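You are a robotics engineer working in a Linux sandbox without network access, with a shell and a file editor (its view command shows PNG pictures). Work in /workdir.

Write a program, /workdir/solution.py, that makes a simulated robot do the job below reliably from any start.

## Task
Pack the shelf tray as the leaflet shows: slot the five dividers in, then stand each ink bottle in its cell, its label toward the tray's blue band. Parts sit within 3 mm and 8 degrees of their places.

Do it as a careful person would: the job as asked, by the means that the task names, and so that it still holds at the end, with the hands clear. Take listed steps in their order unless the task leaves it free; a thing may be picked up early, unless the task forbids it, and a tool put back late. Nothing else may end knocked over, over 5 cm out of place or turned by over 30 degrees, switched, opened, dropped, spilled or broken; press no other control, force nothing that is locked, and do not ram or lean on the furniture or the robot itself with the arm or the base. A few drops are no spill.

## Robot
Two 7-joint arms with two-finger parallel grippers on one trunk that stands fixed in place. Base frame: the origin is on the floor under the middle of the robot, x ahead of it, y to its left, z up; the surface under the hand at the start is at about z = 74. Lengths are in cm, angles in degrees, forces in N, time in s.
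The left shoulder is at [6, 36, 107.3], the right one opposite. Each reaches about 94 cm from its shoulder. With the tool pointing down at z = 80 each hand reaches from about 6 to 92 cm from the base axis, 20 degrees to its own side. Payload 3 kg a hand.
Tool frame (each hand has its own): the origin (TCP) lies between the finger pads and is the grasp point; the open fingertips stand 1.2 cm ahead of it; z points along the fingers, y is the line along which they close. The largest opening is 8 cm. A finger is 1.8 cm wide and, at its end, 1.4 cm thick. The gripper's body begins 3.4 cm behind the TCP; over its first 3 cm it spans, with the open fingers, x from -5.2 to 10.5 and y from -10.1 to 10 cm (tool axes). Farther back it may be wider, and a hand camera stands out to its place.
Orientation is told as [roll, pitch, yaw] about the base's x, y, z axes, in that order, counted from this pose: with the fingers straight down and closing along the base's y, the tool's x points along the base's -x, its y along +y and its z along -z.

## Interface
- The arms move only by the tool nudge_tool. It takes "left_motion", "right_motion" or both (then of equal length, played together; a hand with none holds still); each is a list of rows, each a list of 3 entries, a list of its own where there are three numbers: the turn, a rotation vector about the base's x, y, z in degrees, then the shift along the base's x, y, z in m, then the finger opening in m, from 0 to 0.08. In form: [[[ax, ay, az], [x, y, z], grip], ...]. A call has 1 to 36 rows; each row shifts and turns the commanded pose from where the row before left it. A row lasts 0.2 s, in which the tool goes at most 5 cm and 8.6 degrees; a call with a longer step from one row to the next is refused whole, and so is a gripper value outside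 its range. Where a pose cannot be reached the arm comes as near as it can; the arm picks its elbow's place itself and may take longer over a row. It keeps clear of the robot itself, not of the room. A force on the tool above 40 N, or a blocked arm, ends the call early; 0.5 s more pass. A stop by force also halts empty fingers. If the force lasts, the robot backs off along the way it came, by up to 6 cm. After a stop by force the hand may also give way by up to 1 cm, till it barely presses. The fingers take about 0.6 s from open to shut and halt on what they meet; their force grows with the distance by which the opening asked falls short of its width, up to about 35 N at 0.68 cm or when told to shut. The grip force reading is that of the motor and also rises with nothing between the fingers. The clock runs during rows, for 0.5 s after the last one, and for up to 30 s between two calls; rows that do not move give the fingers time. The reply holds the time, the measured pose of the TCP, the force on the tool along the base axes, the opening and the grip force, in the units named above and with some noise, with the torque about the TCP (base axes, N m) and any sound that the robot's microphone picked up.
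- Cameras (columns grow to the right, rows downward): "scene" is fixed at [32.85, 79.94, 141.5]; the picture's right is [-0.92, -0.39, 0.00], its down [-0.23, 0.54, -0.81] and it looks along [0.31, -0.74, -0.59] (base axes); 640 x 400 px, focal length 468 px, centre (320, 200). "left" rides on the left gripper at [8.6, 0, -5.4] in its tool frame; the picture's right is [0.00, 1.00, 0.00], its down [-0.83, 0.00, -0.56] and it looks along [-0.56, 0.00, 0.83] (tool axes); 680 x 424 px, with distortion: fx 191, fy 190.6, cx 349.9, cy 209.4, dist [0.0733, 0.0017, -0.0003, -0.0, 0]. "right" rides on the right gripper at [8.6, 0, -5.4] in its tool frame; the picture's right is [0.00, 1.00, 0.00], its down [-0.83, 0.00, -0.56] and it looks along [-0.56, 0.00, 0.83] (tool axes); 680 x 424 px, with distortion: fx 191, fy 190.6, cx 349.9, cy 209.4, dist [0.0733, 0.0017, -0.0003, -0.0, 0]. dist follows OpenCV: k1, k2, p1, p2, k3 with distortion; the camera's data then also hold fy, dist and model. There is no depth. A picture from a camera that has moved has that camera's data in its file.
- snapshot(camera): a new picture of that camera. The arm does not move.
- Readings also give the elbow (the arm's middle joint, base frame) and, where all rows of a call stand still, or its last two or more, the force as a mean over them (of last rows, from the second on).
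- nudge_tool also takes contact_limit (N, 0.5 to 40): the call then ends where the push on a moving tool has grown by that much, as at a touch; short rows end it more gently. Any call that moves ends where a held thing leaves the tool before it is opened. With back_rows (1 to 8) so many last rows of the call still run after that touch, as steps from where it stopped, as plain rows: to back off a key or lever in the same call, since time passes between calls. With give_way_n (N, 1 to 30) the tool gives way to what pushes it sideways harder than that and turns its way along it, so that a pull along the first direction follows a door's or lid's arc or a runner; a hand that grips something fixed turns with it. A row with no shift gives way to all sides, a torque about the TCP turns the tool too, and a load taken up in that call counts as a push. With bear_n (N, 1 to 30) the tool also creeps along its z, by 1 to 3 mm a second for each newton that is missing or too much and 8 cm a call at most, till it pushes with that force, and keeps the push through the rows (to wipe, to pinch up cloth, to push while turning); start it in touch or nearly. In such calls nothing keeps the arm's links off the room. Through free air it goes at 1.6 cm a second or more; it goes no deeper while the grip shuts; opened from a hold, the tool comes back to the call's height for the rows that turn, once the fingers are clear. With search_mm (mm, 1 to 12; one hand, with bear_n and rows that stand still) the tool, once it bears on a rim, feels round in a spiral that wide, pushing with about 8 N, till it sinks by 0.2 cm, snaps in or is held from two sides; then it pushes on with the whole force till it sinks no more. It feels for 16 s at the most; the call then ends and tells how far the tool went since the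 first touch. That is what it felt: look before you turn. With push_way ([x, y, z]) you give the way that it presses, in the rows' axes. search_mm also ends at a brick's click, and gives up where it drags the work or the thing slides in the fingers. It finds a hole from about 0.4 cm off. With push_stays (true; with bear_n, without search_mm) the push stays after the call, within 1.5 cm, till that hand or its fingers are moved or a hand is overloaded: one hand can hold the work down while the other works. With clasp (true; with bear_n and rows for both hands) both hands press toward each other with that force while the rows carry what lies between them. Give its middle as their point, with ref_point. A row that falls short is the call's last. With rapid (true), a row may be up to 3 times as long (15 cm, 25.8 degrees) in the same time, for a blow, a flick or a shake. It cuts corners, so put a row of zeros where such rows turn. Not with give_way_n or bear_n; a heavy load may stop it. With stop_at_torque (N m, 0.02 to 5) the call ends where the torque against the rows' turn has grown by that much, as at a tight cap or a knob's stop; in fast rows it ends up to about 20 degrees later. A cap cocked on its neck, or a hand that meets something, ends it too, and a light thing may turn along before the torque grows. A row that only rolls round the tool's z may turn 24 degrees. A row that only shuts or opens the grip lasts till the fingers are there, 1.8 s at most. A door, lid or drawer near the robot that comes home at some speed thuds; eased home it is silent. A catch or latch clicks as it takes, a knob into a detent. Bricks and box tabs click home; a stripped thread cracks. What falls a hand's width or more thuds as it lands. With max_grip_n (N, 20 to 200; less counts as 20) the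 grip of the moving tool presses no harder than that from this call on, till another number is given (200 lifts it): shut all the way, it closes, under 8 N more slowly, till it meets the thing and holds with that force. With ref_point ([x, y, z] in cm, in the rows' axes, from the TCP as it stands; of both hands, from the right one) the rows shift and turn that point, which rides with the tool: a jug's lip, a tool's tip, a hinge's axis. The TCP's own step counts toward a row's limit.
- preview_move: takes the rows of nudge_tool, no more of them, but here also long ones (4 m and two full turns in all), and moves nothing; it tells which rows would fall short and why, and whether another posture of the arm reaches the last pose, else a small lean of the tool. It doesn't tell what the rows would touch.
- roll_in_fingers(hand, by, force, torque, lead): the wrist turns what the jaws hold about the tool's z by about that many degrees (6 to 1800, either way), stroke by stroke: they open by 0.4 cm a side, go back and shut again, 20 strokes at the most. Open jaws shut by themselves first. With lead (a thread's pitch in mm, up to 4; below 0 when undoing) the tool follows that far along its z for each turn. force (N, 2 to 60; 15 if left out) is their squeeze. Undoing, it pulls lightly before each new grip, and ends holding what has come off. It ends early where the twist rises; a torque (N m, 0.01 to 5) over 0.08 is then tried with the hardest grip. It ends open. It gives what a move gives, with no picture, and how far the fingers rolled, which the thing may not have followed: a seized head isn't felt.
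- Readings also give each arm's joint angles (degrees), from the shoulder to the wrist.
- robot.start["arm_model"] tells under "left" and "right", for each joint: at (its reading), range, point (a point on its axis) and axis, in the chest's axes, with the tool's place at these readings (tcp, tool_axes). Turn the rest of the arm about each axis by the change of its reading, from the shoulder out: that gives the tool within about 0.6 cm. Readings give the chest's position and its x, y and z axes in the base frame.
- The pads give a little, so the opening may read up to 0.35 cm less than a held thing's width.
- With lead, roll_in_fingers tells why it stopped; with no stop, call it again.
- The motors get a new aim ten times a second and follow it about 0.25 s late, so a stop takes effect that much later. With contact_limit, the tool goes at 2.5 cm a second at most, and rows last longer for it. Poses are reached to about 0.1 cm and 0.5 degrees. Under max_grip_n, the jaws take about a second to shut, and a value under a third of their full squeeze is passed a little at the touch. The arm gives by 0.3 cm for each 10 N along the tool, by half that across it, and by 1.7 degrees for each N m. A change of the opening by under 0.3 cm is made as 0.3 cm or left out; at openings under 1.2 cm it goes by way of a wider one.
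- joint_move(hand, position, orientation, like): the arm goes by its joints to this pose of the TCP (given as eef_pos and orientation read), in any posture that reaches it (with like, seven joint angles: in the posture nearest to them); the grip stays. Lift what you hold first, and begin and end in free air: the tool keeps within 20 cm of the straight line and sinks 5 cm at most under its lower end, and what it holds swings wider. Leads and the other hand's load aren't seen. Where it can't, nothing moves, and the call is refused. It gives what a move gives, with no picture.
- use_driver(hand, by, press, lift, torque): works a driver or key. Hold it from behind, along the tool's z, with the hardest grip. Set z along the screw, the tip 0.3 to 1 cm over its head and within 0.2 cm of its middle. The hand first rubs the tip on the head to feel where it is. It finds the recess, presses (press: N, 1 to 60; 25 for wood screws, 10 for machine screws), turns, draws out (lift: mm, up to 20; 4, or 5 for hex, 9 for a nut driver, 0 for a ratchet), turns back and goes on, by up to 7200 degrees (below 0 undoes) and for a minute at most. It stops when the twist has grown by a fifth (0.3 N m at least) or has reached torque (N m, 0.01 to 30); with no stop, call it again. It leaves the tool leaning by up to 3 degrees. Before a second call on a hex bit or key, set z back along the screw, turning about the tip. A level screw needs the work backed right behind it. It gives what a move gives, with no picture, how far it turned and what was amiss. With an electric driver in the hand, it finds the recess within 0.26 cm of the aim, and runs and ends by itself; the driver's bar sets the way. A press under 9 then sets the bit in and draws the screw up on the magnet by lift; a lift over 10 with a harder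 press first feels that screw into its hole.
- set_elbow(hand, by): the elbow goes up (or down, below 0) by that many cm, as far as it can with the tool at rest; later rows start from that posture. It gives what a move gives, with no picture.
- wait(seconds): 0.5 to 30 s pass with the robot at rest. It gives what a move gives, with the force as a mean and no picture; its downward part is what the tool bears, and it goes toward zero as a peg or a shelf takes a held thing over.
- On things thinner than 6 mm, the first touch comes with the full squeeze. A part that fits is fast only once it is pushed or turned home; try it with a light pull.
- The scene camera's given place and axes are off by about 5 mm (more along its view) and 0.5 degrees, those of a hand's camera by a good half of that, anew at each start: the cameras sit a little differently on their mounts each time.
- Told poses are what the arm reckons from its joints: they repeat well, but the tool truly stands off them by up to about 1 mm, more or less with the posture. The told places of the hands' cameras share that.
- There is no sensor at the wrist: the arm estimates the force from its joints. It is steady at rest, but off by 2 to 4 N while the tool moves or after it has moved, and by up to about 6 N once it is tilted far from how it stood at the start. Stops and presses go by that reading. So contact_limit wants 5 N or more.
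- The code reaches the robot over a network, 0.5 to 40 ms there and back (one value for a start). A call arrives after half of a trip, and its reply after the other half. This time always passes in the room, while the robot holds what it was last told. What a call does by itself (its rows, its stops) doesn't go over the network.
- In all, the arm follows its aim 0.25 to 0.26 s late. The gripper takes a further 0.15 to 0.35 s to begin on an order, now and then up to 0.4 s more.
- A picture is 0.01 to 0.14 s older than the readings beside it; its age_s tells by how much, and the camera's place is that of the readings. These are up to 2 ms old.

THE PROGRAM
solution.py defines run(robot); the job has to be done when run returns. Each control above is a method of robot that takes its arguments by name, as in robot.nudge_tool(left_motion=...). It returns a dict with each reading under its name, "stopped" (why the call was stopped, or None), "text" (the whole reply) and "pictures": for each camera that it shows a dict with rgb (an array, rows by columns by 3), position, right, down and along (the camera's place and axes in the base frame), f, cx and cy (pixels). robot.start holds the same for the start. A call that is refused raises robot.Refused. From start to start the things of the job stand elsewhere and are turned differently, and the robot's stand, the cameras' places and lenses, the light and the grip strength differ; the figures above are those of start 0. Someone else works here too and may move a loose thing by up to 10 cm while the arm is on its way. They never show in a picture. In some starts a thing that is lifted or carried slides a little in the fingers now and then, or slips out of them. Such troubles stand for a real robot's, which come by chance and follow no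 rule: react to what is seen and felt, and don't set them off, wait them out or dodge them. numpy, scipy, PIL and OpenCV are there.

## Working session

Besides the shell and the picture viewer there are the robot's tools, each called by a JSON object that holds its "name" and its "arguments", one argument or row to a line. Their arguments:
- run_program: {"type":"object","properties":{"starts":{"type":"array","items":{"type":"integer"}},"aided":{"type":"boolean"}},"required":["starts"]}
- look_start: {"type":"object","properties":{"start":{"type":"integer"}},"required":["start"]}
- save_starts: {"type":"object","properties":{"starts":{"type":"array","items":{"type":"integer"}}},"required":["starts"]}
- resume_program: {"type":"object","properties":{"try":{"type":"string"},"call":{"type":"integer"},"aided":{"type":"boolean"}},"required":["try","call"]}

Start 0 reads:
clock: 0.0
left_eef_pos: [53.62, 15.06, 108.79]
left_orientation: [0.0, 0.0, -0.1]
left_wrist_force: [0.0, 0.0, 0.0]
left_torque: [0.0, 0.0, 0.0]
left_opening: 8.0
left_finger_force: 0.1
left_joint angles: [18.7, -5.4, 4.9, 122.3, 0.5, 63.0, 23.3]
left_elbow: [10.7, 33.68, 139.5]
right_eef_pos: [54.04, -21.31, 99.29]
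right_orientation: [0.0, 0.0, 0.1]
right_wrist_force: [0.0, 0.0, 0.0]
right_torque: [0.0, 0.0, 0.0]
right_opening: 8.0
right_finger_force: 0.2
right_joint angles: [12.7, -2.0, 4.3, 133.3, 0.2, 48.6, 16.7]
right_elbow: [12.81, -33.8, 139.2]
chest position: [0.01, 0.01, 107.28]
chest axes: [[1.0, -0.0002, 0.0], [0.0002, 1.0, 0.0], [0.0, 0.0, 1.0]]
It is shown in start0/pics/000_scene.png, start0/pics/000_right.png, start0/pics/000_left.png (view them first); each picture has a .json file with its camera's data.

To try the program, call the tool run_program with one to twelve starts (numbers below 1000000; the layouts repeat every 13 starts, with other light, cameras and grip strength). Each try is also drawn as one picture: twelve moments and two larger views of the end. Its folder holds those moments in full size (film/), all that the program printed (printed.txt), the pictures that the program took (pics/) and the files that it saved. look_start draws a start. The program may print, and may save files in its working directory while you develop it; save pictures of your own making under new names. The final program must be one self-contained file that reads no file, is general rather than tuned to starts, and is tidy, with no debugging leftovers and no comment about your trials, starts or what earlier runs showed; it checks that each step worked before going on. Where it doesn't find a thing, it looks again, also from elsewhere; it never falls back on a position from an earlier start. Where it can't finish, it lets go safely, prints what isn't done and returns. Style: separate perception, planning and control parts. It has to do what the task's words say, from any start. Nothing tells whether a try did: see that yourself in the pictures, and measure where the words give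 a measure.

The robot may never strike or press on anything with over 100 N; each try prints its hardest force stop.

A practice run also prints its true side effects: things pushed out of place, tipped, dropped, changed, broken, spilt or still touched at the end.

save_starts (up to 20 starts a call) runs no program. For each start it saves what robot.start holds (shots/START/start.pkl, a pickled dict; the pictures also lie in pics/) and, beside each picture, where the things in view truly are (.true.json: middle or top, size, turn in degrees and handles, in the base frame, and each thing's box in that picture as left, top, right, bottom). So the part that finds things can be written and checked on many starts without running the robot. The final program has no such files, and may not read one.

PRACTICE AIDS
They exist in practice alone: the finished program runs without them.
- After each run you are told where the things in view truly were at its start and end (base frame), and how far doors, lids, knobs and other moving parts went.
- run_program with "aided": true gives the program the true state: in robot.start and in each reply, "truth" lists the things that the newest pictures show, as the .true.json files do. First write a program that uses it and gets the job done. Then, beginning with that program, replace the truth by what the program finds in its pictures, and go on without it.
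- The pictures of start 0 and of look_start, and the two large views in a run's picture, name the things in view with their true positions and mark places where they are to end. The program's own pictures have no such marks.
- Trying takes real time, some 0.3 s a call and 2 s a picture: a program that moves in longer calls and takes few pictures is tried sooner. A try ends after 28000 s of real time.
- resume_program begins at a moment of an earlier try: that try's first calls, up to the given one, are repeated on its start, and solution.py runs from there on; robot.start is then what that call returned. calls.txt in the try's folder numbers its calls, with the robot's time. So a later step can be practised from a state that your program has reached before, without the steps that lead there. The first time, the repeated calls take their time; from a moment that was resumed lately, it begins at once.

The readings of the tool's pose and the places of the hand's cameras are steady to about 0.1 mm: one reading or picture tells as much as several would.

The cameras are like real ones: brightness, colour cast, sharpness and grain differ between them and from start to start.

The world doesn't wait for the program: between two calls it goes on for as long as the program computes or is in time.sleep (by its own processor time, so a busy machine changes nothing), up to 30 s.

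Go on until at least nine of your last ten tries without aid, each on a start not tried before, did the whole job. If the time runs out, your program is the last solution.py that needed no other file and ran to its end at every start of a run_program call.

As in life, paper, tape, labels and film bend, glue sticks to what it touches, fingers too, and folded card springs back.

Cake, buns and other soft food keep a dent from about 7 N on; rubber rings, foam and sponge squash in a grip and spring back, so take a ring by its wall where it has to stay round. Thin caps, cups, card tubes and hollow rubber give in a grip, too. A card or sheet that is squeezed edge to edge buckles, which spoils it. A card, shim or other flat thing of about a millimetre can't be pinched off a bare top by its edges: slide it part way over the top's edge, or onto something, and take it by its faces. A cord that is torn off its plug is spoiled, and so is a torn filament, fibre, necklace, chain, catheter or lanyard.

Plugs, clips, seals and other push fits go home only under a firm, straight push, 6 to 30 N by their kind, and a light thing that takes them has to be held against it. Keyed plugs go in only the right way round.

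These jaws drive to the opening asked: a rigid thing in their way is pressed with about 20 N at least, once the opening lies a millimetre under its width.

```bash
cd /workdir; ls -laR . | head -50; for f in start0/pics/*.json; do echo $f; cat $f; echo; done; nproc; free -g; python3 -V; pip list 2>/dev/null
```

```text
.:
total 16
drwxr-xr-x  4 agent agent 4096 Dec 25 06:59 .
drwxr-xr-x 22 root  root  4096 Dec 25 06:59 ..
drwxr-xr-x  2 agent agent 4096 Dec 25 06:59 pics
drwxr-xr-x  3 agent agent 4096 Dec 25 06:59 start0

./pics:
total 8
drwxr-xr-x 2 agent agent 4096 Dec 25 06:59 .
drwxr-xr-x 4 agent agent 4096 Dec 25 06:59 ..

./start0:
total 12
drwxr-xr-x 3 agent agent 4096 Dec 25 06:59 .
drwxr-xr-x 4 agent agent 4096 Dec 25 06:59 ..
drwxr-xr-x 2 agent agent 4096 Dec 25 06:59 pics

./start0/pics:
total 1208
drwxr-xr-x 2 agent agent   4096 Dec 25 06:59 .
drwxr-xr-x 3 agent agent   4096 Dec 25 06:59 ..
-rw-r--r-- 1 agent agent    269 Jan  1  1970 000_left.json
-rw-r--r-- 1 agent agent 376942 Jan  1  1970 000_left.png
-rw-r--r-- 1 agent agent    270 Jan  1  1970 000_right.json
-rw-r--r-- 1 agent agent 401795 Jan  1  1970 000_right.png
-rw-r--r-- 1 agent agent    195 Jan  1  1970 000_scene.json
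-rw-r--r-- 1 agent agent 426008 Jan  1  1970 000_scene.png
start0/pics/000_left.json
{"position": [45.06, 15.09, 114.12], "right": [0.0013, 1.0, 0.0023], "down": [0.8274, -0.0023, 0.5616], "along": [0.5616, 0.0012, -0.8274], "f": 191.0, "cx": 349.9, "cy": 209.4, "fy": 190.6, "dist": [0.0733, 0.0017, -0.0003, -0.0, 0], "model": "radial", "age_s": 0.045}
start0/pics/000_right.json
{"position": [45.4, -21.34, 104.73], "right": [-0.0019, 1.0, 0.0029], "down": [0.8276, -0.0001, 0.5615], "along": [0.5615, 0.0035, -0.8276], "f": 191.0, "cx": 349.9, "cy": 209.4, "fy": 190.6, "dist": [0.0733, 0.0017, -0.0003, -0.0, 0], "model": "radial", "age_s": 0.023}
start0/pics/000_scene.json
{"position": [32.85, 79.94, 141.5], "right": [-0.9211, -0.3893, 0.0], "down": [-0.2293, 0.5427, -0.808], "along": [0.3145, -0.7443, -0.5892], "f": 467.8, "cx": 320.0, "cy": 200.0, "age_s": 0.103}
2
               total        used        free      shared  buff/cache   available
Mem:               3           0           3           0           0           3
Swap:              0           0           0
Python 3.13.15
```

View /workdir/start0/pics/000_scene.png

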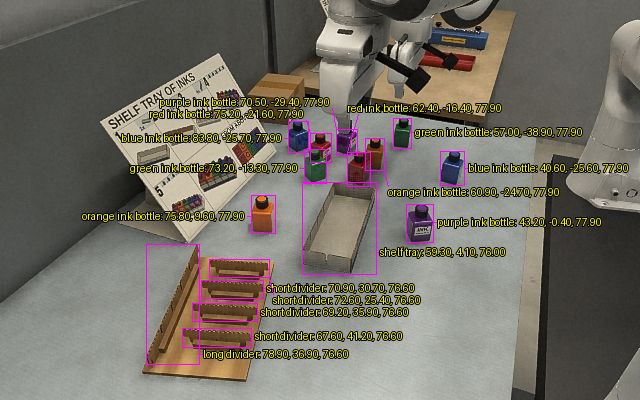

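View /workdir/start0/pics/000_right.png

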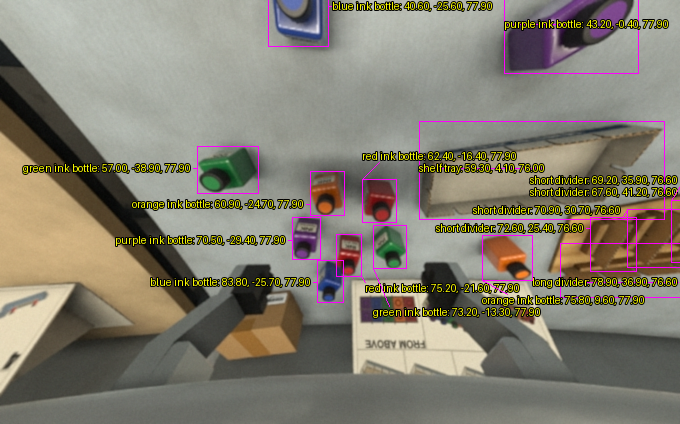

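View /workdir/start0/pics/000_left.png

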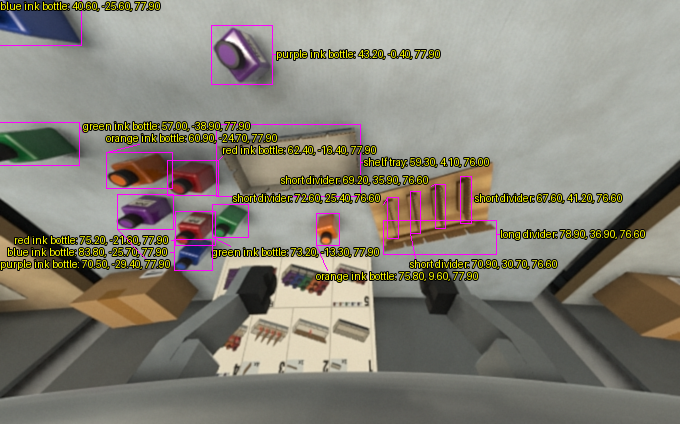

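{"name": "save_starts", "arguments": {
  "starts": [0,1,2,3,4,5,6,7,8,9,10,11,12]
}}

```text
shots/0: start.pkl, pics/000_scene.true.json, pics/000_right.true.json, pics/000_left.true.json
shots/1: start.pkl, pics/000_scene.true.json, pics/000_right.true.json, pics/000_left.true.json
shots/2: start.pkl, pics/000_scene.true.json, pics/000_right.true.json, pics/000_left.true.json
shots/3: start.pkl, pics/000_scene.true.json, pics/000_right.true.json, pics/000_left.true.json
shots/4: start.pkl, pics/000_scene.true.json, pics/000_right.true.json, pics/000_left.true.json
shots/5: start.pkl, pics/000_scene.true.json, pics/000_right.true.json, pics/000_left.true.json
shots/6: start.pkl, pics/000_scene.true.json, pics/000_right.true.json, pics/000_left.true.json
shots/7: start.pkl, pics/000_scene.true.json, pics/000_right.true.json, pics/000_left.true.json
shots/8: start.pkl, pics/000_scene.true.json, pics/000_right.true.json, pics/000_left.true.json
shots/9: start.pkl, pics/000_scene.true.json, pics/000_right.true.json, pics/000_left.true.json
shots/10: start.pkl, pics/000_scene.true.json, pics/000_right.true.json, pics/000_left.true.json
shots/11: start.pkl, pics/000_scene.true.json, pics/000_right.true.json, pics/000_left.true.json
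shots/12: start.pkl, pics/000_scene.true.json, pics/000_right.true.json, pics/000_left.true.json
```

```bash
cd /workdir; ls -R shots | head -30; ls pics | head; python3 -c "
import numpy, scipy, cv2, PIL
print(numpy.__version__, scipy.__version__, cv2.__version__, PIL.__version__)
import importlib
for m in ['matplotlib','numba','torch','sklearn','skimage']:
    try:
        importlib.import_module(m); print(m,'ok')
    except Exception as e: print(m,'no')
"
```

```text
shots:
0
1
10
11
12
2
3
4
5
6
7
8
9

shots/0:
pics
start.pkl

shots/0/pics:
000_left.json
000_left.png
000_left.true.json
000_right.json
000_right.png
000_right.true.json
000_scene.json
000_scene.png
000_scene.true.json

2.3.5 1.16.1 4.12.0 12.3.0
matplotlib no
numba no
torch no
sklearn no
skimage no
```

```bash
cd /workdir; cat shots/0/pics/000_scene.true.json; echo; python3 -c "
import pickle,pprint
d=pickle.load(open('shots/0/start.pkl','rb'))
for k,v in d.items():
    if k=='pictures':
        for c,p in v.items():
            print(c,{a:(b if a!='rgb' else b.shape) for a,b in p.items()})
    else: print(k,repr(v))
"
```

```text
{"time_s": 0.0, "things": [{"name": "shelf tray", "centre": [59.3, 4.1, 76.0], "size": [25.3, 10.3, 4.0], "yaw": -83.0, "tilt": 0, "foot_top_z": [74.0, 78.0], "box": [302, 182, 376, 274]}, {"name": "long divider", "centre": [78.9, 36.9, 76.6], "size": [26.4, 0.3, 3.6], "yaw": -72.0, "tilt": 0, "foot_top_z": [74.8, 78.4], "box": [146, 244, 199, 364]}, {"name": "short divider", "centre": [67.6, 41.2, 76.6], "size": [11.4, 0.3, 3.6], "yaw": 18.0, "tilt": 0, "foot_top_z": [74.8, 78.4], "box": [182, 328, 251, 347]}, {"name": "short divider", "centre": [69.2, 35.9, 76.6], "size": [11.4, 0.3, 3.6], "yaw": 18.0, "tilt": 0, "foot_top_z": [74.8, 78.4], "box": [192, 303, 257, 321]},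 {"name": "short divider", "centre": [70.9, 30.7, 76.6], "size": [11.4, 0.3, 3.6], "yaw": 18.0, "tilt": 0, "foot_top_z": [74.8, 78.4], "box": [201, 280, 263, 298]}, {"name": "short divider", "centre": [72.6, 25.4, 76.6], "size": [11.4, 0.3, 3.6], "yaw": 18.0, "tilt": 0, "foot_top_z": [74.8, 78.4], "box": [209, 259, 269, 277]}, {"name": "red ink bottle", "centre": [75.2, -21.6, 77.9], "size": [4.4, 4.4, 7.8], "yaw": -103.0, "tilt": 0, "foot_top_z": [74.0, 81.8], "box": [310, 133, 331, 162]}, {"name": "red ink bottle", "centre": [62.4, -16.4, 77.9], "size": [4.4, 4.4, 7.8], "yaw": -10.0, "tilt": 0, "foot_top_z": [74.0, 81.8], "box": [347, 152, 370, 186]}, {"name": "orange ink bottle", "centre": [75.8, 9.6, 77.9], "size": [4.4, 4.4, 7.8], "yaw": 108.0, "tilt": 0, "foot_top_z": [74.0, 81.8], "box": [251, 195, 275, 233]}, {"name": "orange ink bottle", "centre": [60.9, -24.7, 77.9], "size": [4.4, 4.4, 7.8], "yaw": -79.0, "tilt": 0, "foot_top_z": [74.0, 81.8], "box": [365, 138, 384, 170]}, {"name": "green ink bottle", "centre": [73.2, -13.3, 77.9], "size": [4.4, 4.4, 7.8], "yaw": -37.0, "tilt": 0, "foot_top_z": [74.0, 81.8], "box": [304, 149, 326, 183]}, {"name": "green ink bottle", "centre": [57.0, -38.9, 77.9], "size": [4.4, 4.4, 7.8], "yaw": -81.0, "tilt": 0, "foot_top_z": [74.0, 81.8], "box": [393, 118, 411, 148]}, {"name": "blue ink bottle", "centre": [83.8, -25.7, 77.9], "size": [4.4, 4.4, 7.8], "yaw": -29.0, "tilt": 0, "foot_top_z": [74.0, 81.8], "box": [288, 121, 308, 152]}, {"name": "blue ink bottle", "centre": [40.6, -25.6, 77.9], "size": [4.4, 4.4, 7.8], "yaw": 84.0, "tilt": 0, "foot_top_z": [74.0, 81.8], "box": [440, 151, 464, 185]}, {"name": "purple ink bottle", "centre": [70.5, -29.4, 77.9], "size": [4.4, 4.4, 7.8], "yaw": -99.0, "tilt": 0, "foot_top_z": [74.0, 81.8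], "box": [336, 129, 357, 155]}, {"name": "purple ink bottle", "centre": [43.2, -0.4, 77.9], "size": [4.4, 4.4, 7.8], "yaw": -149.0, "tilt": 0, "foot_top_z": [74.0, 81.8], "box": [406, 204, 433, 242]}]}
stopped None
text 'clock: 0.0\nleft_eef_pos: [53.62, 15.06, 108.79]\nleft_orientation: [0.0, 0.0, -0.1]\nleft_wrist_force: [0.0, 0.0, 0.0]\nleft_torque: [0.0, 0.0, 0.0]\nleft_opening: 8.0\nleft_finger_force: 0.1\nleft_joint angles: [18.7, -5.4, 4.9, 122.3, 0.5, 63.0, 23.3]\nleft_elbow: [10.7, 33.68, 139.5]\nright_eef_pos: [54.04, -21.31, 99.29]\nright_orientation: [0.0, 0.0, 0.1]\nright_wrist_force: [0.0, 0.0, 0.0]\nright_torque: [0.0, 0.0, 0.0]\nright_opening: 8.0\nright_finger_force: 0.2\nright_joint angles: [12.7, -2.0, 4.3, 133.3, 0.2, 48.6, 16.7]\nright_elbow: [12.81, -33.8, 139.2]\nchest position: [0.01, 0.01, 107.28]\nchest axes: [[1.0, -0.0002, 0.0], [0.0002, 1.0, 0.0], [0.0, 0.0, 1.0]]'
clock 0.0
left_eef_pos [53.62, 15.06, 108.79]
left_orientation [0.0, 0.0, -0.1]
left_wrist_force [0.0, 0.0, 0.0]
left_torque [0.0, 0.0, 0.0]
left_opening 8.0
left_finger_force 0.1
left_joint angles [18.7, -5.4, 4.9, 122.3, 0.5, 63.0, 23.3]
left_elbow [10.7, 33.68, 139.5]
right_eef_pos [54.04, -21.31, 99.29]
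right_orientation [0.0, 0.0, 0.1]
right_wrist_force [0.0, 0.0, 0.0]
right_torque [0.0, 0.0, 0.0]
right_opening 8.0
right_finger_force 0.2
right_joint angles [12.7, -2.0, 4.3, 133.3, 0.2, 48.6, 16.7]
right_elbow [12.81, -33.8, 139.2]
chest position [0.01, 0.01, 107.28]
chest axes [[1.0, -0.0002, 0.0], [0.0002, 1.0, 0.0], [0.0, 0.0, 1.0]]
scene {'position': array([ 32.85,  79.94, 141.5 ]), 'right': array([-0.9211, -0.3893,  0.    ]), 'down': array([-0.2293,  0.5427, -0.808 ]), 'along': array([ 0.3145, -0.7443, -0.5892]), 'f': 467.8, 'cx': 320.0, 'cy': 200.0, 'age_s': 0.103, 'rgb': (400, 640, 3)}
right {'position': array([ 45.4 , -21.34, 104.73]), 'right': array([-0.0019,  1.    ,  0.0029]), 'down': array([ 8.276e-01, -1.000e-04,  5.615e-01]), 'along': array([ 0.5615,  0.0035, -0.8276]), 'f': 191.0, 'cx': 349.9, 'cy': 209.4, 'fy': 190.6, 'dist': array([ 0.0733,  0.0017, -0.0003, -0.    ,  0.    ]), 'model': 'radial', 'age_s': 0.023, 'rgb': (424, 680, 3)}
left {'position': array([ 45.06,  15.09, 114.12]), 'right': array([0.0013, 1.    , 0.0023]), 'down': array([ 0.8274, -0.0023,  0.5616]), 'along': array([ 0.5616,  0.0012, -0.8274]), 'f': 191.0, 'cx': 349.9, 'cy': 209.4, 'fy': 190.6, 'dist': array([ 0.0733,  0.0017, -0.0003, -0.    ,  0.    ]), 'model': 'radial', 'age_s': 0.045, 'rgb': (424, 680, 3)}
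arm_model {'left': {'at': [18.68, -5.41, 4.9, 122.35, 0.52, 63.02, 23.26], 'range': [[-164.0, 164.0], [-99.0, 99.0], [-164.0, 164.0], [6.0, 174.0], [-164.0, 164.0], [-33.0, 179.0], [-209.0, 119.0]], 'point': [[6.0, 36.0, 0.0], [6.0, 36.0, 0.0], [3.18, 36.95, 31.46], [10.7, 33.67, 32.23], [45.54, 18.57, 22.18], [45.54, 18.57, 22.18], [53.62, 15.08, 11.49]], 'axis': [[0.0, 0.0, -1.0], [0.3203, 0.9473, 0.0], [0.0894, -0.0302, -0.9955], [0.3997, 0.9166, 0.0081], [-0.8185, 0.3529, 0.4533], [0.3959, 0.9183, 0.0], [-0.0004, 0.0001, 1.0]], 'slides': [False, False, False, False, False, False, False], 'tcp': [53.63, 15.08, 1.49], 'tool_axes': [[-1.0, 0.001, -0.0004], [0.001, 1.0, -0.0001], [0.0004, -0.0001, -1.0]]}, 'right': {'at': [12.69, -1.97, 4.32, 133.31, 0.24, 48.63, 16.73], 'range': [[-164.0, 164.0], [-99.0, 99.0], [-164.0, 164.0], [6.0, 174.0], [-164.0, 164.0], [-33.0, 179.0], [-209.0, 119.0]], 'point': [[6.0, -36.0, 0.0], [6.0, -36.0, 0.0], [4.94, -36.24, 31.58], [12.83, -33.83, 31.86], [45.62, -23.85, 12.69], [45.62, -23.85, 12.69], [54.05, -21.29, 1.99]], 'axis': [[0.0, 0.0, 1.0], [-0.2197, 0.9756, 0.0], [-0.0335, -0.0075, 0.9994], [-0.2924, 0.9563, -0.0026], [0.7184, 0.2179, -0.6606], [-0.2898, 0.9571, 0.0006], [0.0003, 0.0007, -1.0]], 'slides': [False, False, False, False, False, False, False], 'tcp': [54.05, -21.29, -8.01], 'tool_axes': [[-1.0, -0.002, -0.0003], [-0.002, 1.0, 0.0007], [0.0003, 0.0007, -1.0]]}}
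```

```bash
cd /workdir; mkdir -p v; python3 -c "
from PIL import Image
ims=[Image.open(f'shots/{i}/pics/000_scene.png') for i in range(13)]
for k,(a,b) in enumerate([(0,6),(6,12)]):
    W=Image.new('RGB',(1280,1200))
    for j,i in enumerate(range(a,b)):
        W.paste(ims[i],((j%2)*640,(j//2)*400))
    W.save(f'v/m{k}.png')
"
```

```text
(no output)
```

View /workdir/v/m0.png

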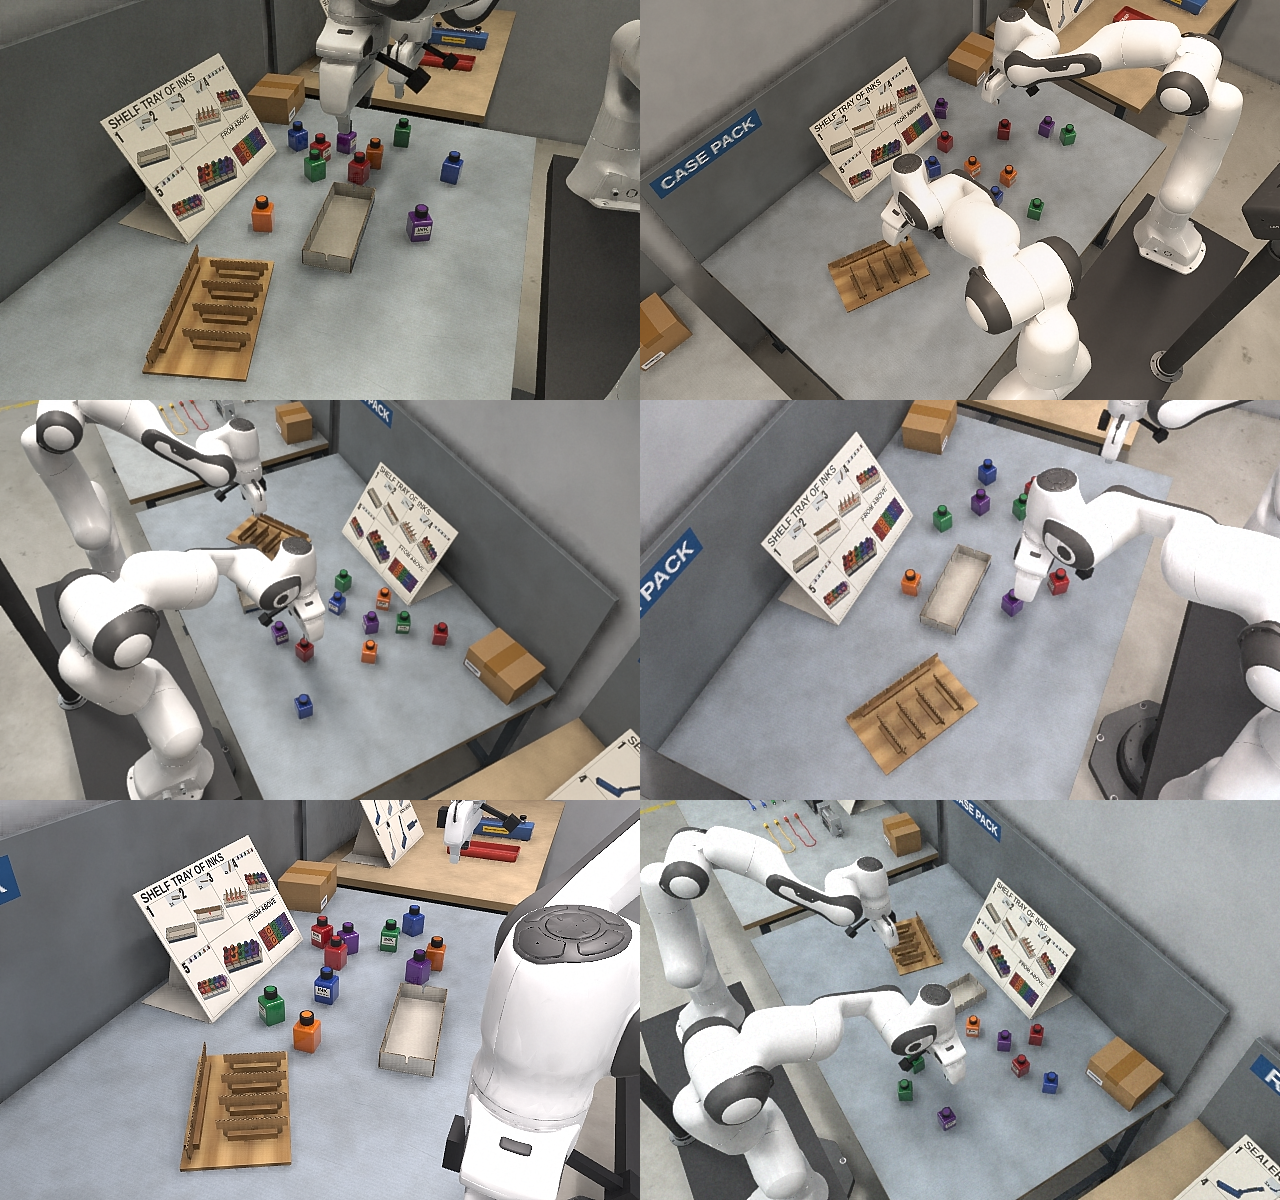

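View /workdir/v/m1.png

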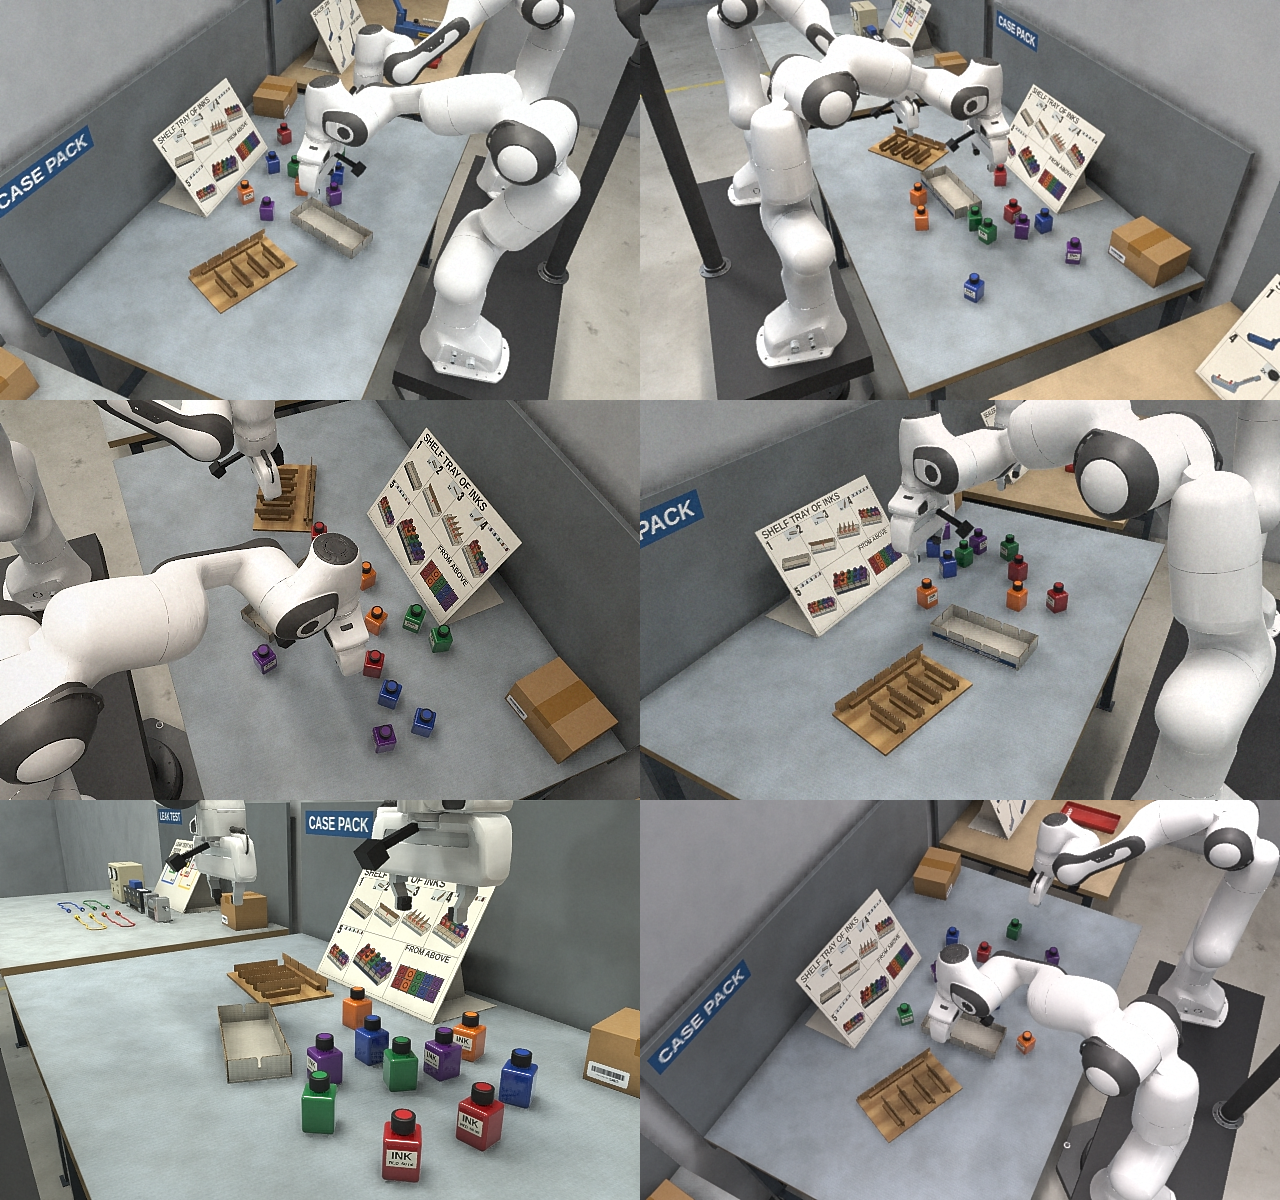

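```bash
cd /workdir; cat > lay.py <<'E'
import json,pickle,sys
for i in range(13):
    d=pickle.load(open(f'shots/{i}/start.pkl','rb'))
    seen={}
    for c in ['scene','left','right']:
        for t in json.load(open(f'shots/{i}/pics/000_{c}.true.json'))['things']:
            seen[(t['name'],tuple(t['centre']))]=t
    print('==',i,d['left_eef_pos'],d['right_eef_pos'],d['left_orientation'],d['chest position'], 'cam',d['pictures']['scene']['position'],d['pictures']['scene']['f'], d['pictures']['left']['f'],d['pictures']['right']['f'])
    print('   ',' | '.join(f"{t['name'][:6]} {t['centre'][0]},{t['centre'][1]} {t['yaw']:.0f}" for t in seen.values()))
    print('   ',set((t['name'].split()[-1],tuple(t['size']),tuple(t['foot_top_z'])) for t in seen.values()))
E
python3 lay.py
```

```text
== 0 [53.62, 15.06, 108.79] [54.04, -21.31, 99.29] [0.0, 0.0, -0.1] [0.01, 0.01, 107.28] cam [ 32.85  79.94 141.5 ] 467.8 191.0 191.0
    shelf  59.3,4.1 -83 | long d 78.9,36.9 -72 | short  67.6,41.2 18 | short  69.2,35.9 18 | short  70.9,30.7 18 | short  72.6,25.4 18 | red in 75.2,-21.6 -103 | red in 62.4,-16.4 -10 | orange 75.8,9.6 108 | orange 60.9,-24.7 -79 | green  73.2,-13.3 -37 | green  57.0,-38.9 -81 | blue i 83.8,-25.7 -29 | blue i 40.6,-25.6 84 | purple 70.5,-29.4 -99 | purple 43.2,-0.4 -149
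    {('tray', (25.3, 10.3, 4.0), (74.0, 78.0)), ('bottle', (4.4, 4.4, 7.8), (74.0, 81.8)), ('divider', (26.4, 0.3, 3.6), (74.8, 78.4)), ('divider', (11.4, 0.3, 3.6), (74.8, 78.4))}
== 1 [56.87, 20.21, 98.53] [63.68, -28.79, 107.29] [0.0, 0.1, 0.1] [-0.01, 0.01, 107.31] cam [ -1.98  72.64 227.03] 549.5 191.0 191.0
    shelf  68.1,4.5 -171 | long d 72.6,26.7 -113 | short  66.8,37.3 -23 | short  64.7,32.3 -23 | short  62.5,27.2 -23 | short  60.4,22.1 -23 | red in 82.0,-21.1 5 | red in 69.2,-38.8 120 | orange 55.7,-23.2 -92 | orange 67.5,-18.4 -103 | green  40.9,-18.1 19 | green  50.1,-51.3 56 | blue i 54.1,-13.4 -177 | blue i 78.1,-10.0 154 | purple 58.2,-49.6 95 | purple 93.4,-32.3 -62
    {('tray', (25.3, 10.3, 4.0), (74.0, 78.0)), ('bottle', (4.4, 4.4, 7.8), (74.0, 81.8)), ('divider', (26.4, 0.3, 3.6), (74.8, 78.4)), ('divider', (11.4, 0.3, 3.6), (74.8, 78.4))}
== 2 [51.98, 24.16, 103.11] [45.56, -24.51, 101.49] [0.0, 0.0, 0.0] [0.01, -0.0, 107.29] cam [   9.05 -105.76  214.44] 549.5 191.0 191.0
    shelf  52.9,9.7 -9 | long d 67.4,39.1 -61 | short  55.5,41.0 29 | short  58.2,36.2 29 | short  60.8,31.4 29 | short  63.5,26.6 29 | red in 50.3,-17.2 -163 | red in 90.8,-31.2 56 | orange 82.6,-10.8 -41 | orange 67.5,-27.0 52 | green  74.5,2.4 -162 | green  82.9,-22.1 -30 | blue i 68.0,-5.5 -64 | blue i 41.4,-34.7 84 | purple 46.1,-8.0 -2 | purple 73.6,-17.5 -105
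    {('tray', (25.3, 10.3, 4.0), (74.0, 78.0)), ('bottle', (4.4, 4.4, 7.8), (74.0, 81.8)), ('divider', (26.4, 0.3, 3.6), (74.8, 78.4)), ('divider', (11.4, 0.3, 3.6), (74.8, 78.4))}
== 3 [53.94, 11.5, 103.61] [49.21, -31.33, 106.08] [0.0, 0.0, 0.0] [0.02, 0.02, 107.31] cam [ 41.54  80.3  198.99] 549.5 191.0 191.0
    shelf  75.8,4.7 -89 | long d 77.7,37.3 -117 | short  72.6,48.3 -27 | short  70.1,43.4 -27 | short  67.6,38.5 -27 | short  65.1,33.6 -27 | red in 68.9,-36.8 -27 | red in 51.3,-7.6 131 | orange 87.4,8.9 -84 | orange 62.6,-13.8 27 | green  89.2,-15.0 61 | green  69.6,-28.8 56 | blue i 55.7,-23.1 173 | blue i 84.5,-37.8 62 | purple 60.3,3.6 65 | purple 81.6,-25.4 65
    {('tray', (25.3, 10.3, 4.0), (74.0, 78.0)), ('bottle', (4.4, 4.4, 7.8), (74.0, 81.8)), ('divider', (26.4, 0.3, 3.6), (74.8, 78.4)), ('divider', (11.4, 0.3, 3.6), (74.8, 78.4))}
== 4 [33.89, 67.41, 98.3] [55.99, -12.82, 104.38] [0.0, 0.0, 0.1] [-0.0, 0.0, 107.3] cam [ 35.19 102.68 142.91] 549.5 191.0 191.0
    shelf  55.5,13.1 99 | long d 83.2,49.0 -61 | short  71.3,51.0 29 | short  73.9,46.2 29 | short  76.6,41.4 29 | short  79.2,36.6 29 | red in 88.8,-14.5 160 | red in 81.2,-5.7 -3 | orange 73.7,25.8 3 | orange 58.9,-15.2 97 | green  84.5,20.7 145 | green  72.0,-19.7 -171 | blue i 77.1,8.8 -179 | blue i 69.1,-30.8 63 | purple 81.3,-13.8 143 | purple 60.9,-7.1 72
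    {('tray', (25.3, 10.3, 4.0), (74.0, 78.0)), ('bottle', (4.4, 4.4, 7.8), (74.0, 81.8)), ('divider', (26.4, 0.3, 3.6), (74.8, 78.4)), ('divider', (11.4, 0.3, 3.6), (74.8, 78.4))}
== 5 [59.76, 15.39, 102.57] [51.35, -35.09, 103.56] [0.0, 0.0, 0.0] [-0.01, 0.02, 107.32] cam [  14.72 -103.3   225.79] 549.5 191.0 191.0
    shelf  75.0,-0.2 -176 | long d 84.2,31.1 -100 | short  76.2,40.2 -10 | short  75.2,34.8 -10 | short  74.2,29.4 -10 | short  73.3,24.0 -10 | red in 80.2,-35.3 -89 | red in 91.5,-28.5 138 | orange 75.7,-14.6 -39 | orange 60.5,-11.8 -90 | green  52.7,-16.6 95 | green  45.1,-23.8 61 | blue i 54.6,-0.7 -143 | blue i 84.3,-45.2 139 | purple 81.2,-24.9 -126 | purple 51.0,-38.5 -1
    {('tray', (25.3, 10.3, 4.0), (74.0, 78.0)), ('bottle', (4.4, 4.4, 7.8), (74.0, 81.8)), ('divider', (26.4, 0.3, 3.6), (74.8, 78.4)), ('divider', (11.4, 0.3, 3.6), (74.8, 78.4))}
== 6 [45.68, 26.18, 107.93] [50.12, -17.84, 101.46] [0.0, 0.3, 0.0] [0.01, -0.01, 107.3] cam [  2.9  126.75 196.26] 549.5 191.0 191.0
    shelf  50.0,10.0 -17 | long d 73.0,33.1 -115 | short  67.6,43.9 -25 | short  65.3,38.9 -25 | short  62.9,34.0 -25 | short  60.5,29.0 -25 | red in 85.3,-28.3 148 | red in 75.3,-34.2 -36 | orange 81.7,7.6 -124 | orange 66.3,-3.7 108 | green  72.5,-11.5 -97 | green  63.0,-27.1 -25 | blue i 57.5,-14.1 103 | blue i 81.0,-10.5 -47 | purple 71.2,12.1 108 | purple 54.5,-3.4 134
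    {('tray', (25.3, 10.3, 4.0), (74.0, 78.0)), ('bottle', (4.4, 4.4, 7.8), (74.0, 81.8)), ('divider', (26.4, 0.3, 3.6), (74.8, 78.4)), ('divider', (11.4, 0.3, 3.6), (74.8, 78.4))}
== 7 [49.46, 15.74, 98.67] [59.42, -22.38, 104.92] [0.0, 0.0, 0.0] [0.01, -0.02, 107.31] cam [   0.96 -137.2   184.61] 549.5 191.0 191.0
    shelf  60.8,5.1 -85 | long d 63.7,42.7 -59 | short  51.7,44.2 31 | short  54.6,39.5 31 | short  57.4,34.8 31 | short  60.3,30.1 31 | red in 73.8,-15.8 15 | red in 79.9,4.6 -111 | orange 49.3,5.3 -156 | orange 45.7,-7.0 161 | green  61.0,-14.3 164 | green  62.0,-21.5 -70 | blue i 80.4,-24.2 93 | blue i 47.8,-41.7 -59 | purple 80.9,-40.2 -32 | purple 72.7,-24.1 55
    {('tray', (25.3, 10.3, 4.0), (74.0, 78.0)), ('bottle', (4.4, 4.4, 7.8), (74.0, 81.8)), ('divider', (26.4, 0.3, 3.6), (74.8, 78.4)), ('divider', (11.4, 0.3, 3.6), (74.8, 78.4))}
== 8 [59.27, 20.69, 104.95] [59.23, -21.83, 101.51] [0.0, 0.0, 0.0] [0.0, -0.01, 107.29] cam [ 37.13 -69.73 193.96] 549.5 191.0 191.0
    shelf  60.3,7.2 -154 | long d 78.0,39.7 -114 | short  72.4,50.5 -24 | short  70.1,45.5 -24 | short  67.9,40.4 -24 | short  65.6,35.4 -24 | red in 74.2,22.4 -19 | red in 71.7,-18.9 146 | orange 80.4,5.4 -170 | orange 77.3,-8.1 123 | green  86.5,-11.2 -48 | green  89.8,-18.7 -104 | blue i 72.0,-27.3 137 | blue i 76.0,-36.2 -129 | purple 48.2,-8.1 15 | purple 66.2,-36.2 -99
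    {('tray', (25.3, 10.3, 4.0), (74.0, 78.0)), ('bottle', (4.4, 4.4, 7.8), (74.0, 81.8)), ('divider', (26.4, 0.3, 3.6), (74.8, 78.4)), ('divider', (11.4, 0.3, 3.6), (74.8, 78.4))}
== 9 [66.13, 16.36, 103.97] [64.68, -24.41, 105.13] [0.1, 0.1, -0.1] [0.0, 0.0, 107.29] cam [ 12.1  104.06 161.39] 549.5 191.0 191.0
    shelf  57.1,5.7 175 | long d 70.5,30.7 -103 | short  63.0,40.2 -13 | short  61.7,34.9 -13 | short  60.4,29.5 -13 | short  59.2,24.2 -13 | red in 45.7,-16.7 144 | red in 60.9,-25.7 71 | orange 55.7,-12.4 81 | orange 78.1,-2.2 -108 | green  68.2,-36.2 151 | green  79.1,-26.2 77 | blue i 80.5,-18.5 138 | blue i 90.2,-27.0 25 | purple 93.5,-38.7 41 | purple 78.7,-35.3 -103
    {('tray', (25.3, 10.3, 4.0), (74.0, 78.0)), ('bottle', (4.4, 4.4, 7.8), (74.0, 81.8)), ('divider', (26.4, 0.3, 3.6), (74.8, 78.4)), ('divider', (11.4, 0.3, 3.6), (74.8, 78.4))}
== 10 [58.01, 23.93, 98.99] [63.18, -25.24, 103.42] [0.0, 0.0, 0.0] [-0.01, 0.01, 107.3] cam [ 14.08 -74.99 115.46] 549.5 191.0 191.0
    shelf  54.0,7.8 70 | long d 82.4,36.0 -97 | short  74.0,44.6 -7 | short  73.3,39.2 -7 | short  72.6,33.7 -7 | short  71.8,28.3 -7 | red in 52.8,-33.8 -42 | red in 65.5,-34.4 -82 | orange 76.0,5.6 93 | orange 83.6,-16.0 -75 | green  50.2,-20.3 139 | green  66.8,-17.6 156 | blue i 68.8,-8.0 88 | blue i 78.1,-30.5 115 | purple 57.9,-10.0 -96 | purple 74.8,-18.5 -95
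    {('tray', (25.3, 10.3, 4.0), (74.0, 78.0)), ('bottle', (4.4, 4.4, 7.8), (74.0, 81.8)), ('divider', (26.4, 0.3, 3.6), (74.8, 78.4)), ('divider', (11.4, 0.3, 3.6), (74.8, 78.4))}
== 11 [61.85, 20.88, 99.83] [58.24, -34.93, 100.43] [0.0, 0.0, 0.0] [-0.01, -0.01, 107.32] cam [ 24.48  93.7  224.04] 549.5 191.0 191.0
    shelf  65.0,8.8 3 | long d 76.3,32.4 -114 | short  70.7,43.2 -24 | short  68.5,38.2 -24 | short  66.2,33.2 -24 | short  63.9,28.2 -24 | red in 72.2,-22.3 -81 | red in 49.6,-13.3 -57 | orange 45.3,5.0 155 | orange 73.1,-11.4 110 | green  84.1,12.5 -132 | green  67.1,-37.0 -3 | blue i 85.2,-23.6 107 | blue i 61.2,-5.1 -140 | purple 82.7,-7.9 138 | purple 50.2,-30.5 121
    {('tray', (25.3, 10.3, 4.0), (74.0, 78.0)), ('bottle', (4.4, 4.4, 7.8), (74.0, 81.8)), ('divider', (26.4, 0.3, 3.6), (74.8, 78.4)), ('divider', (11.4, 0.3, 3.6), (74.8, 78.4))}
== 12 [52.53, 18.21, 100.43] [53.41, -26.74, 107.75] [0.0, 0.1, 0.0] [-0.0, 0.0, 107.3] cam [ 16.52 138.04 177.98] 549.5 191.0 191.0
    shelf  48.0,3.3 122 | long d 63.1,32.1 -100 | short  55.1,41.1 -10 | short  54.1,35.7 -10 | short  53.1,30.3 -10 | short  52.1,24.9 -10 | red in 75.5,-20.0 59 | red in 53.3,-18.7 -180 | orange 72.6,-7.8 108 | orange 84.3,-29.0 98 | green  72.9,0.1 77 | green  61.6,-31.7 -91 | blue i 68.9,8.1 -76 | blue i 64.0,-20.1 173 | purple 91.3,-19.3 -165 | purple 66.2,-39.4 104
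    {('tray', (25.3, 10.3, 4.0), (74.0, 78.0)), ('bottle', (4.4, 4.4, 7.8), (74.0, 81.8)), ('divider', (26.4, 0.3, 3.6), (74.8, 78.4)), ('divider', (11.4, 0.3, 3.6), (74.8, 78.4))}
```

{"name": "look_start", "arguments": {
  "start": 10
}}

```text
clock: 0.0
left_eef_pos: [58.01, 23.93, 98.99]
left_orientation: [0.0, 0.0, 0.0]
left_wrist_force: [0.0, 0.0, 0.0]
left_torque: [0.0, 0.0, 0.0]
left_opening: 8.01
left_finger_force: 0.0
left_joint angles: [8.1, 3.3, 5.0, 127.3, -0.4, 49.5, 13.3]
left_elbow: [15.8, 33.91, 138.4]
right_eef_pos: [63.18, -25.24, 103.42]
right_orientation: [0.0, 0.0, 0.0]
right_wrist_force: [0.0, 0.0, 0.0]
right_torque: [0.0, 0.0, 0.0]
right_opening: 8.01
right_finger_force: 0.1
right_joint angles: [5.9, 7.8, 4.9, 114.2, -0.8, 57.9, 11.2]
right_elbow: [18.3, -34.0, 137.49]
chest position: [-0.01, 0.01, 107.3]
chest axes: [[1.0, -0.0002, 0.0], [0.0002, 1.0, 0.0], [0.0, 0.0, 1.0]]
pictures: runs/002_start10/pics/000_scene.png, runs/002_start10/pics/000_right.png, runs/002_start10/pics/000_left.png
```

View /workdir/runs/002_start10/pics/000_scene.png

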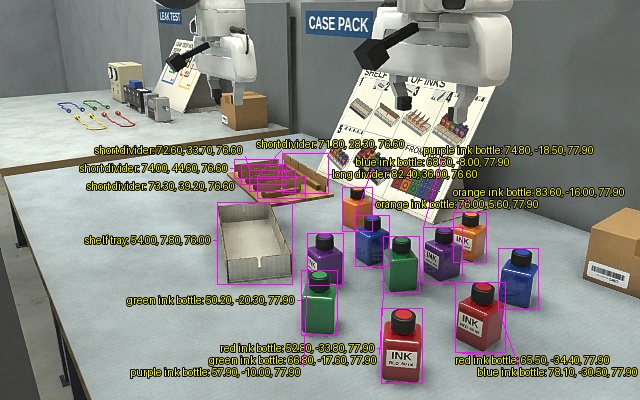

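```bash
cd /workdir; python3 -c "
from PIL import Image
a=Image.open('shots/10/pics/000_scene.png')
a.crop((200,50,560,390)).resize((1440,1360),Image.LANCZOS).save('v/a.png')
"
```

```text
(no output)
```

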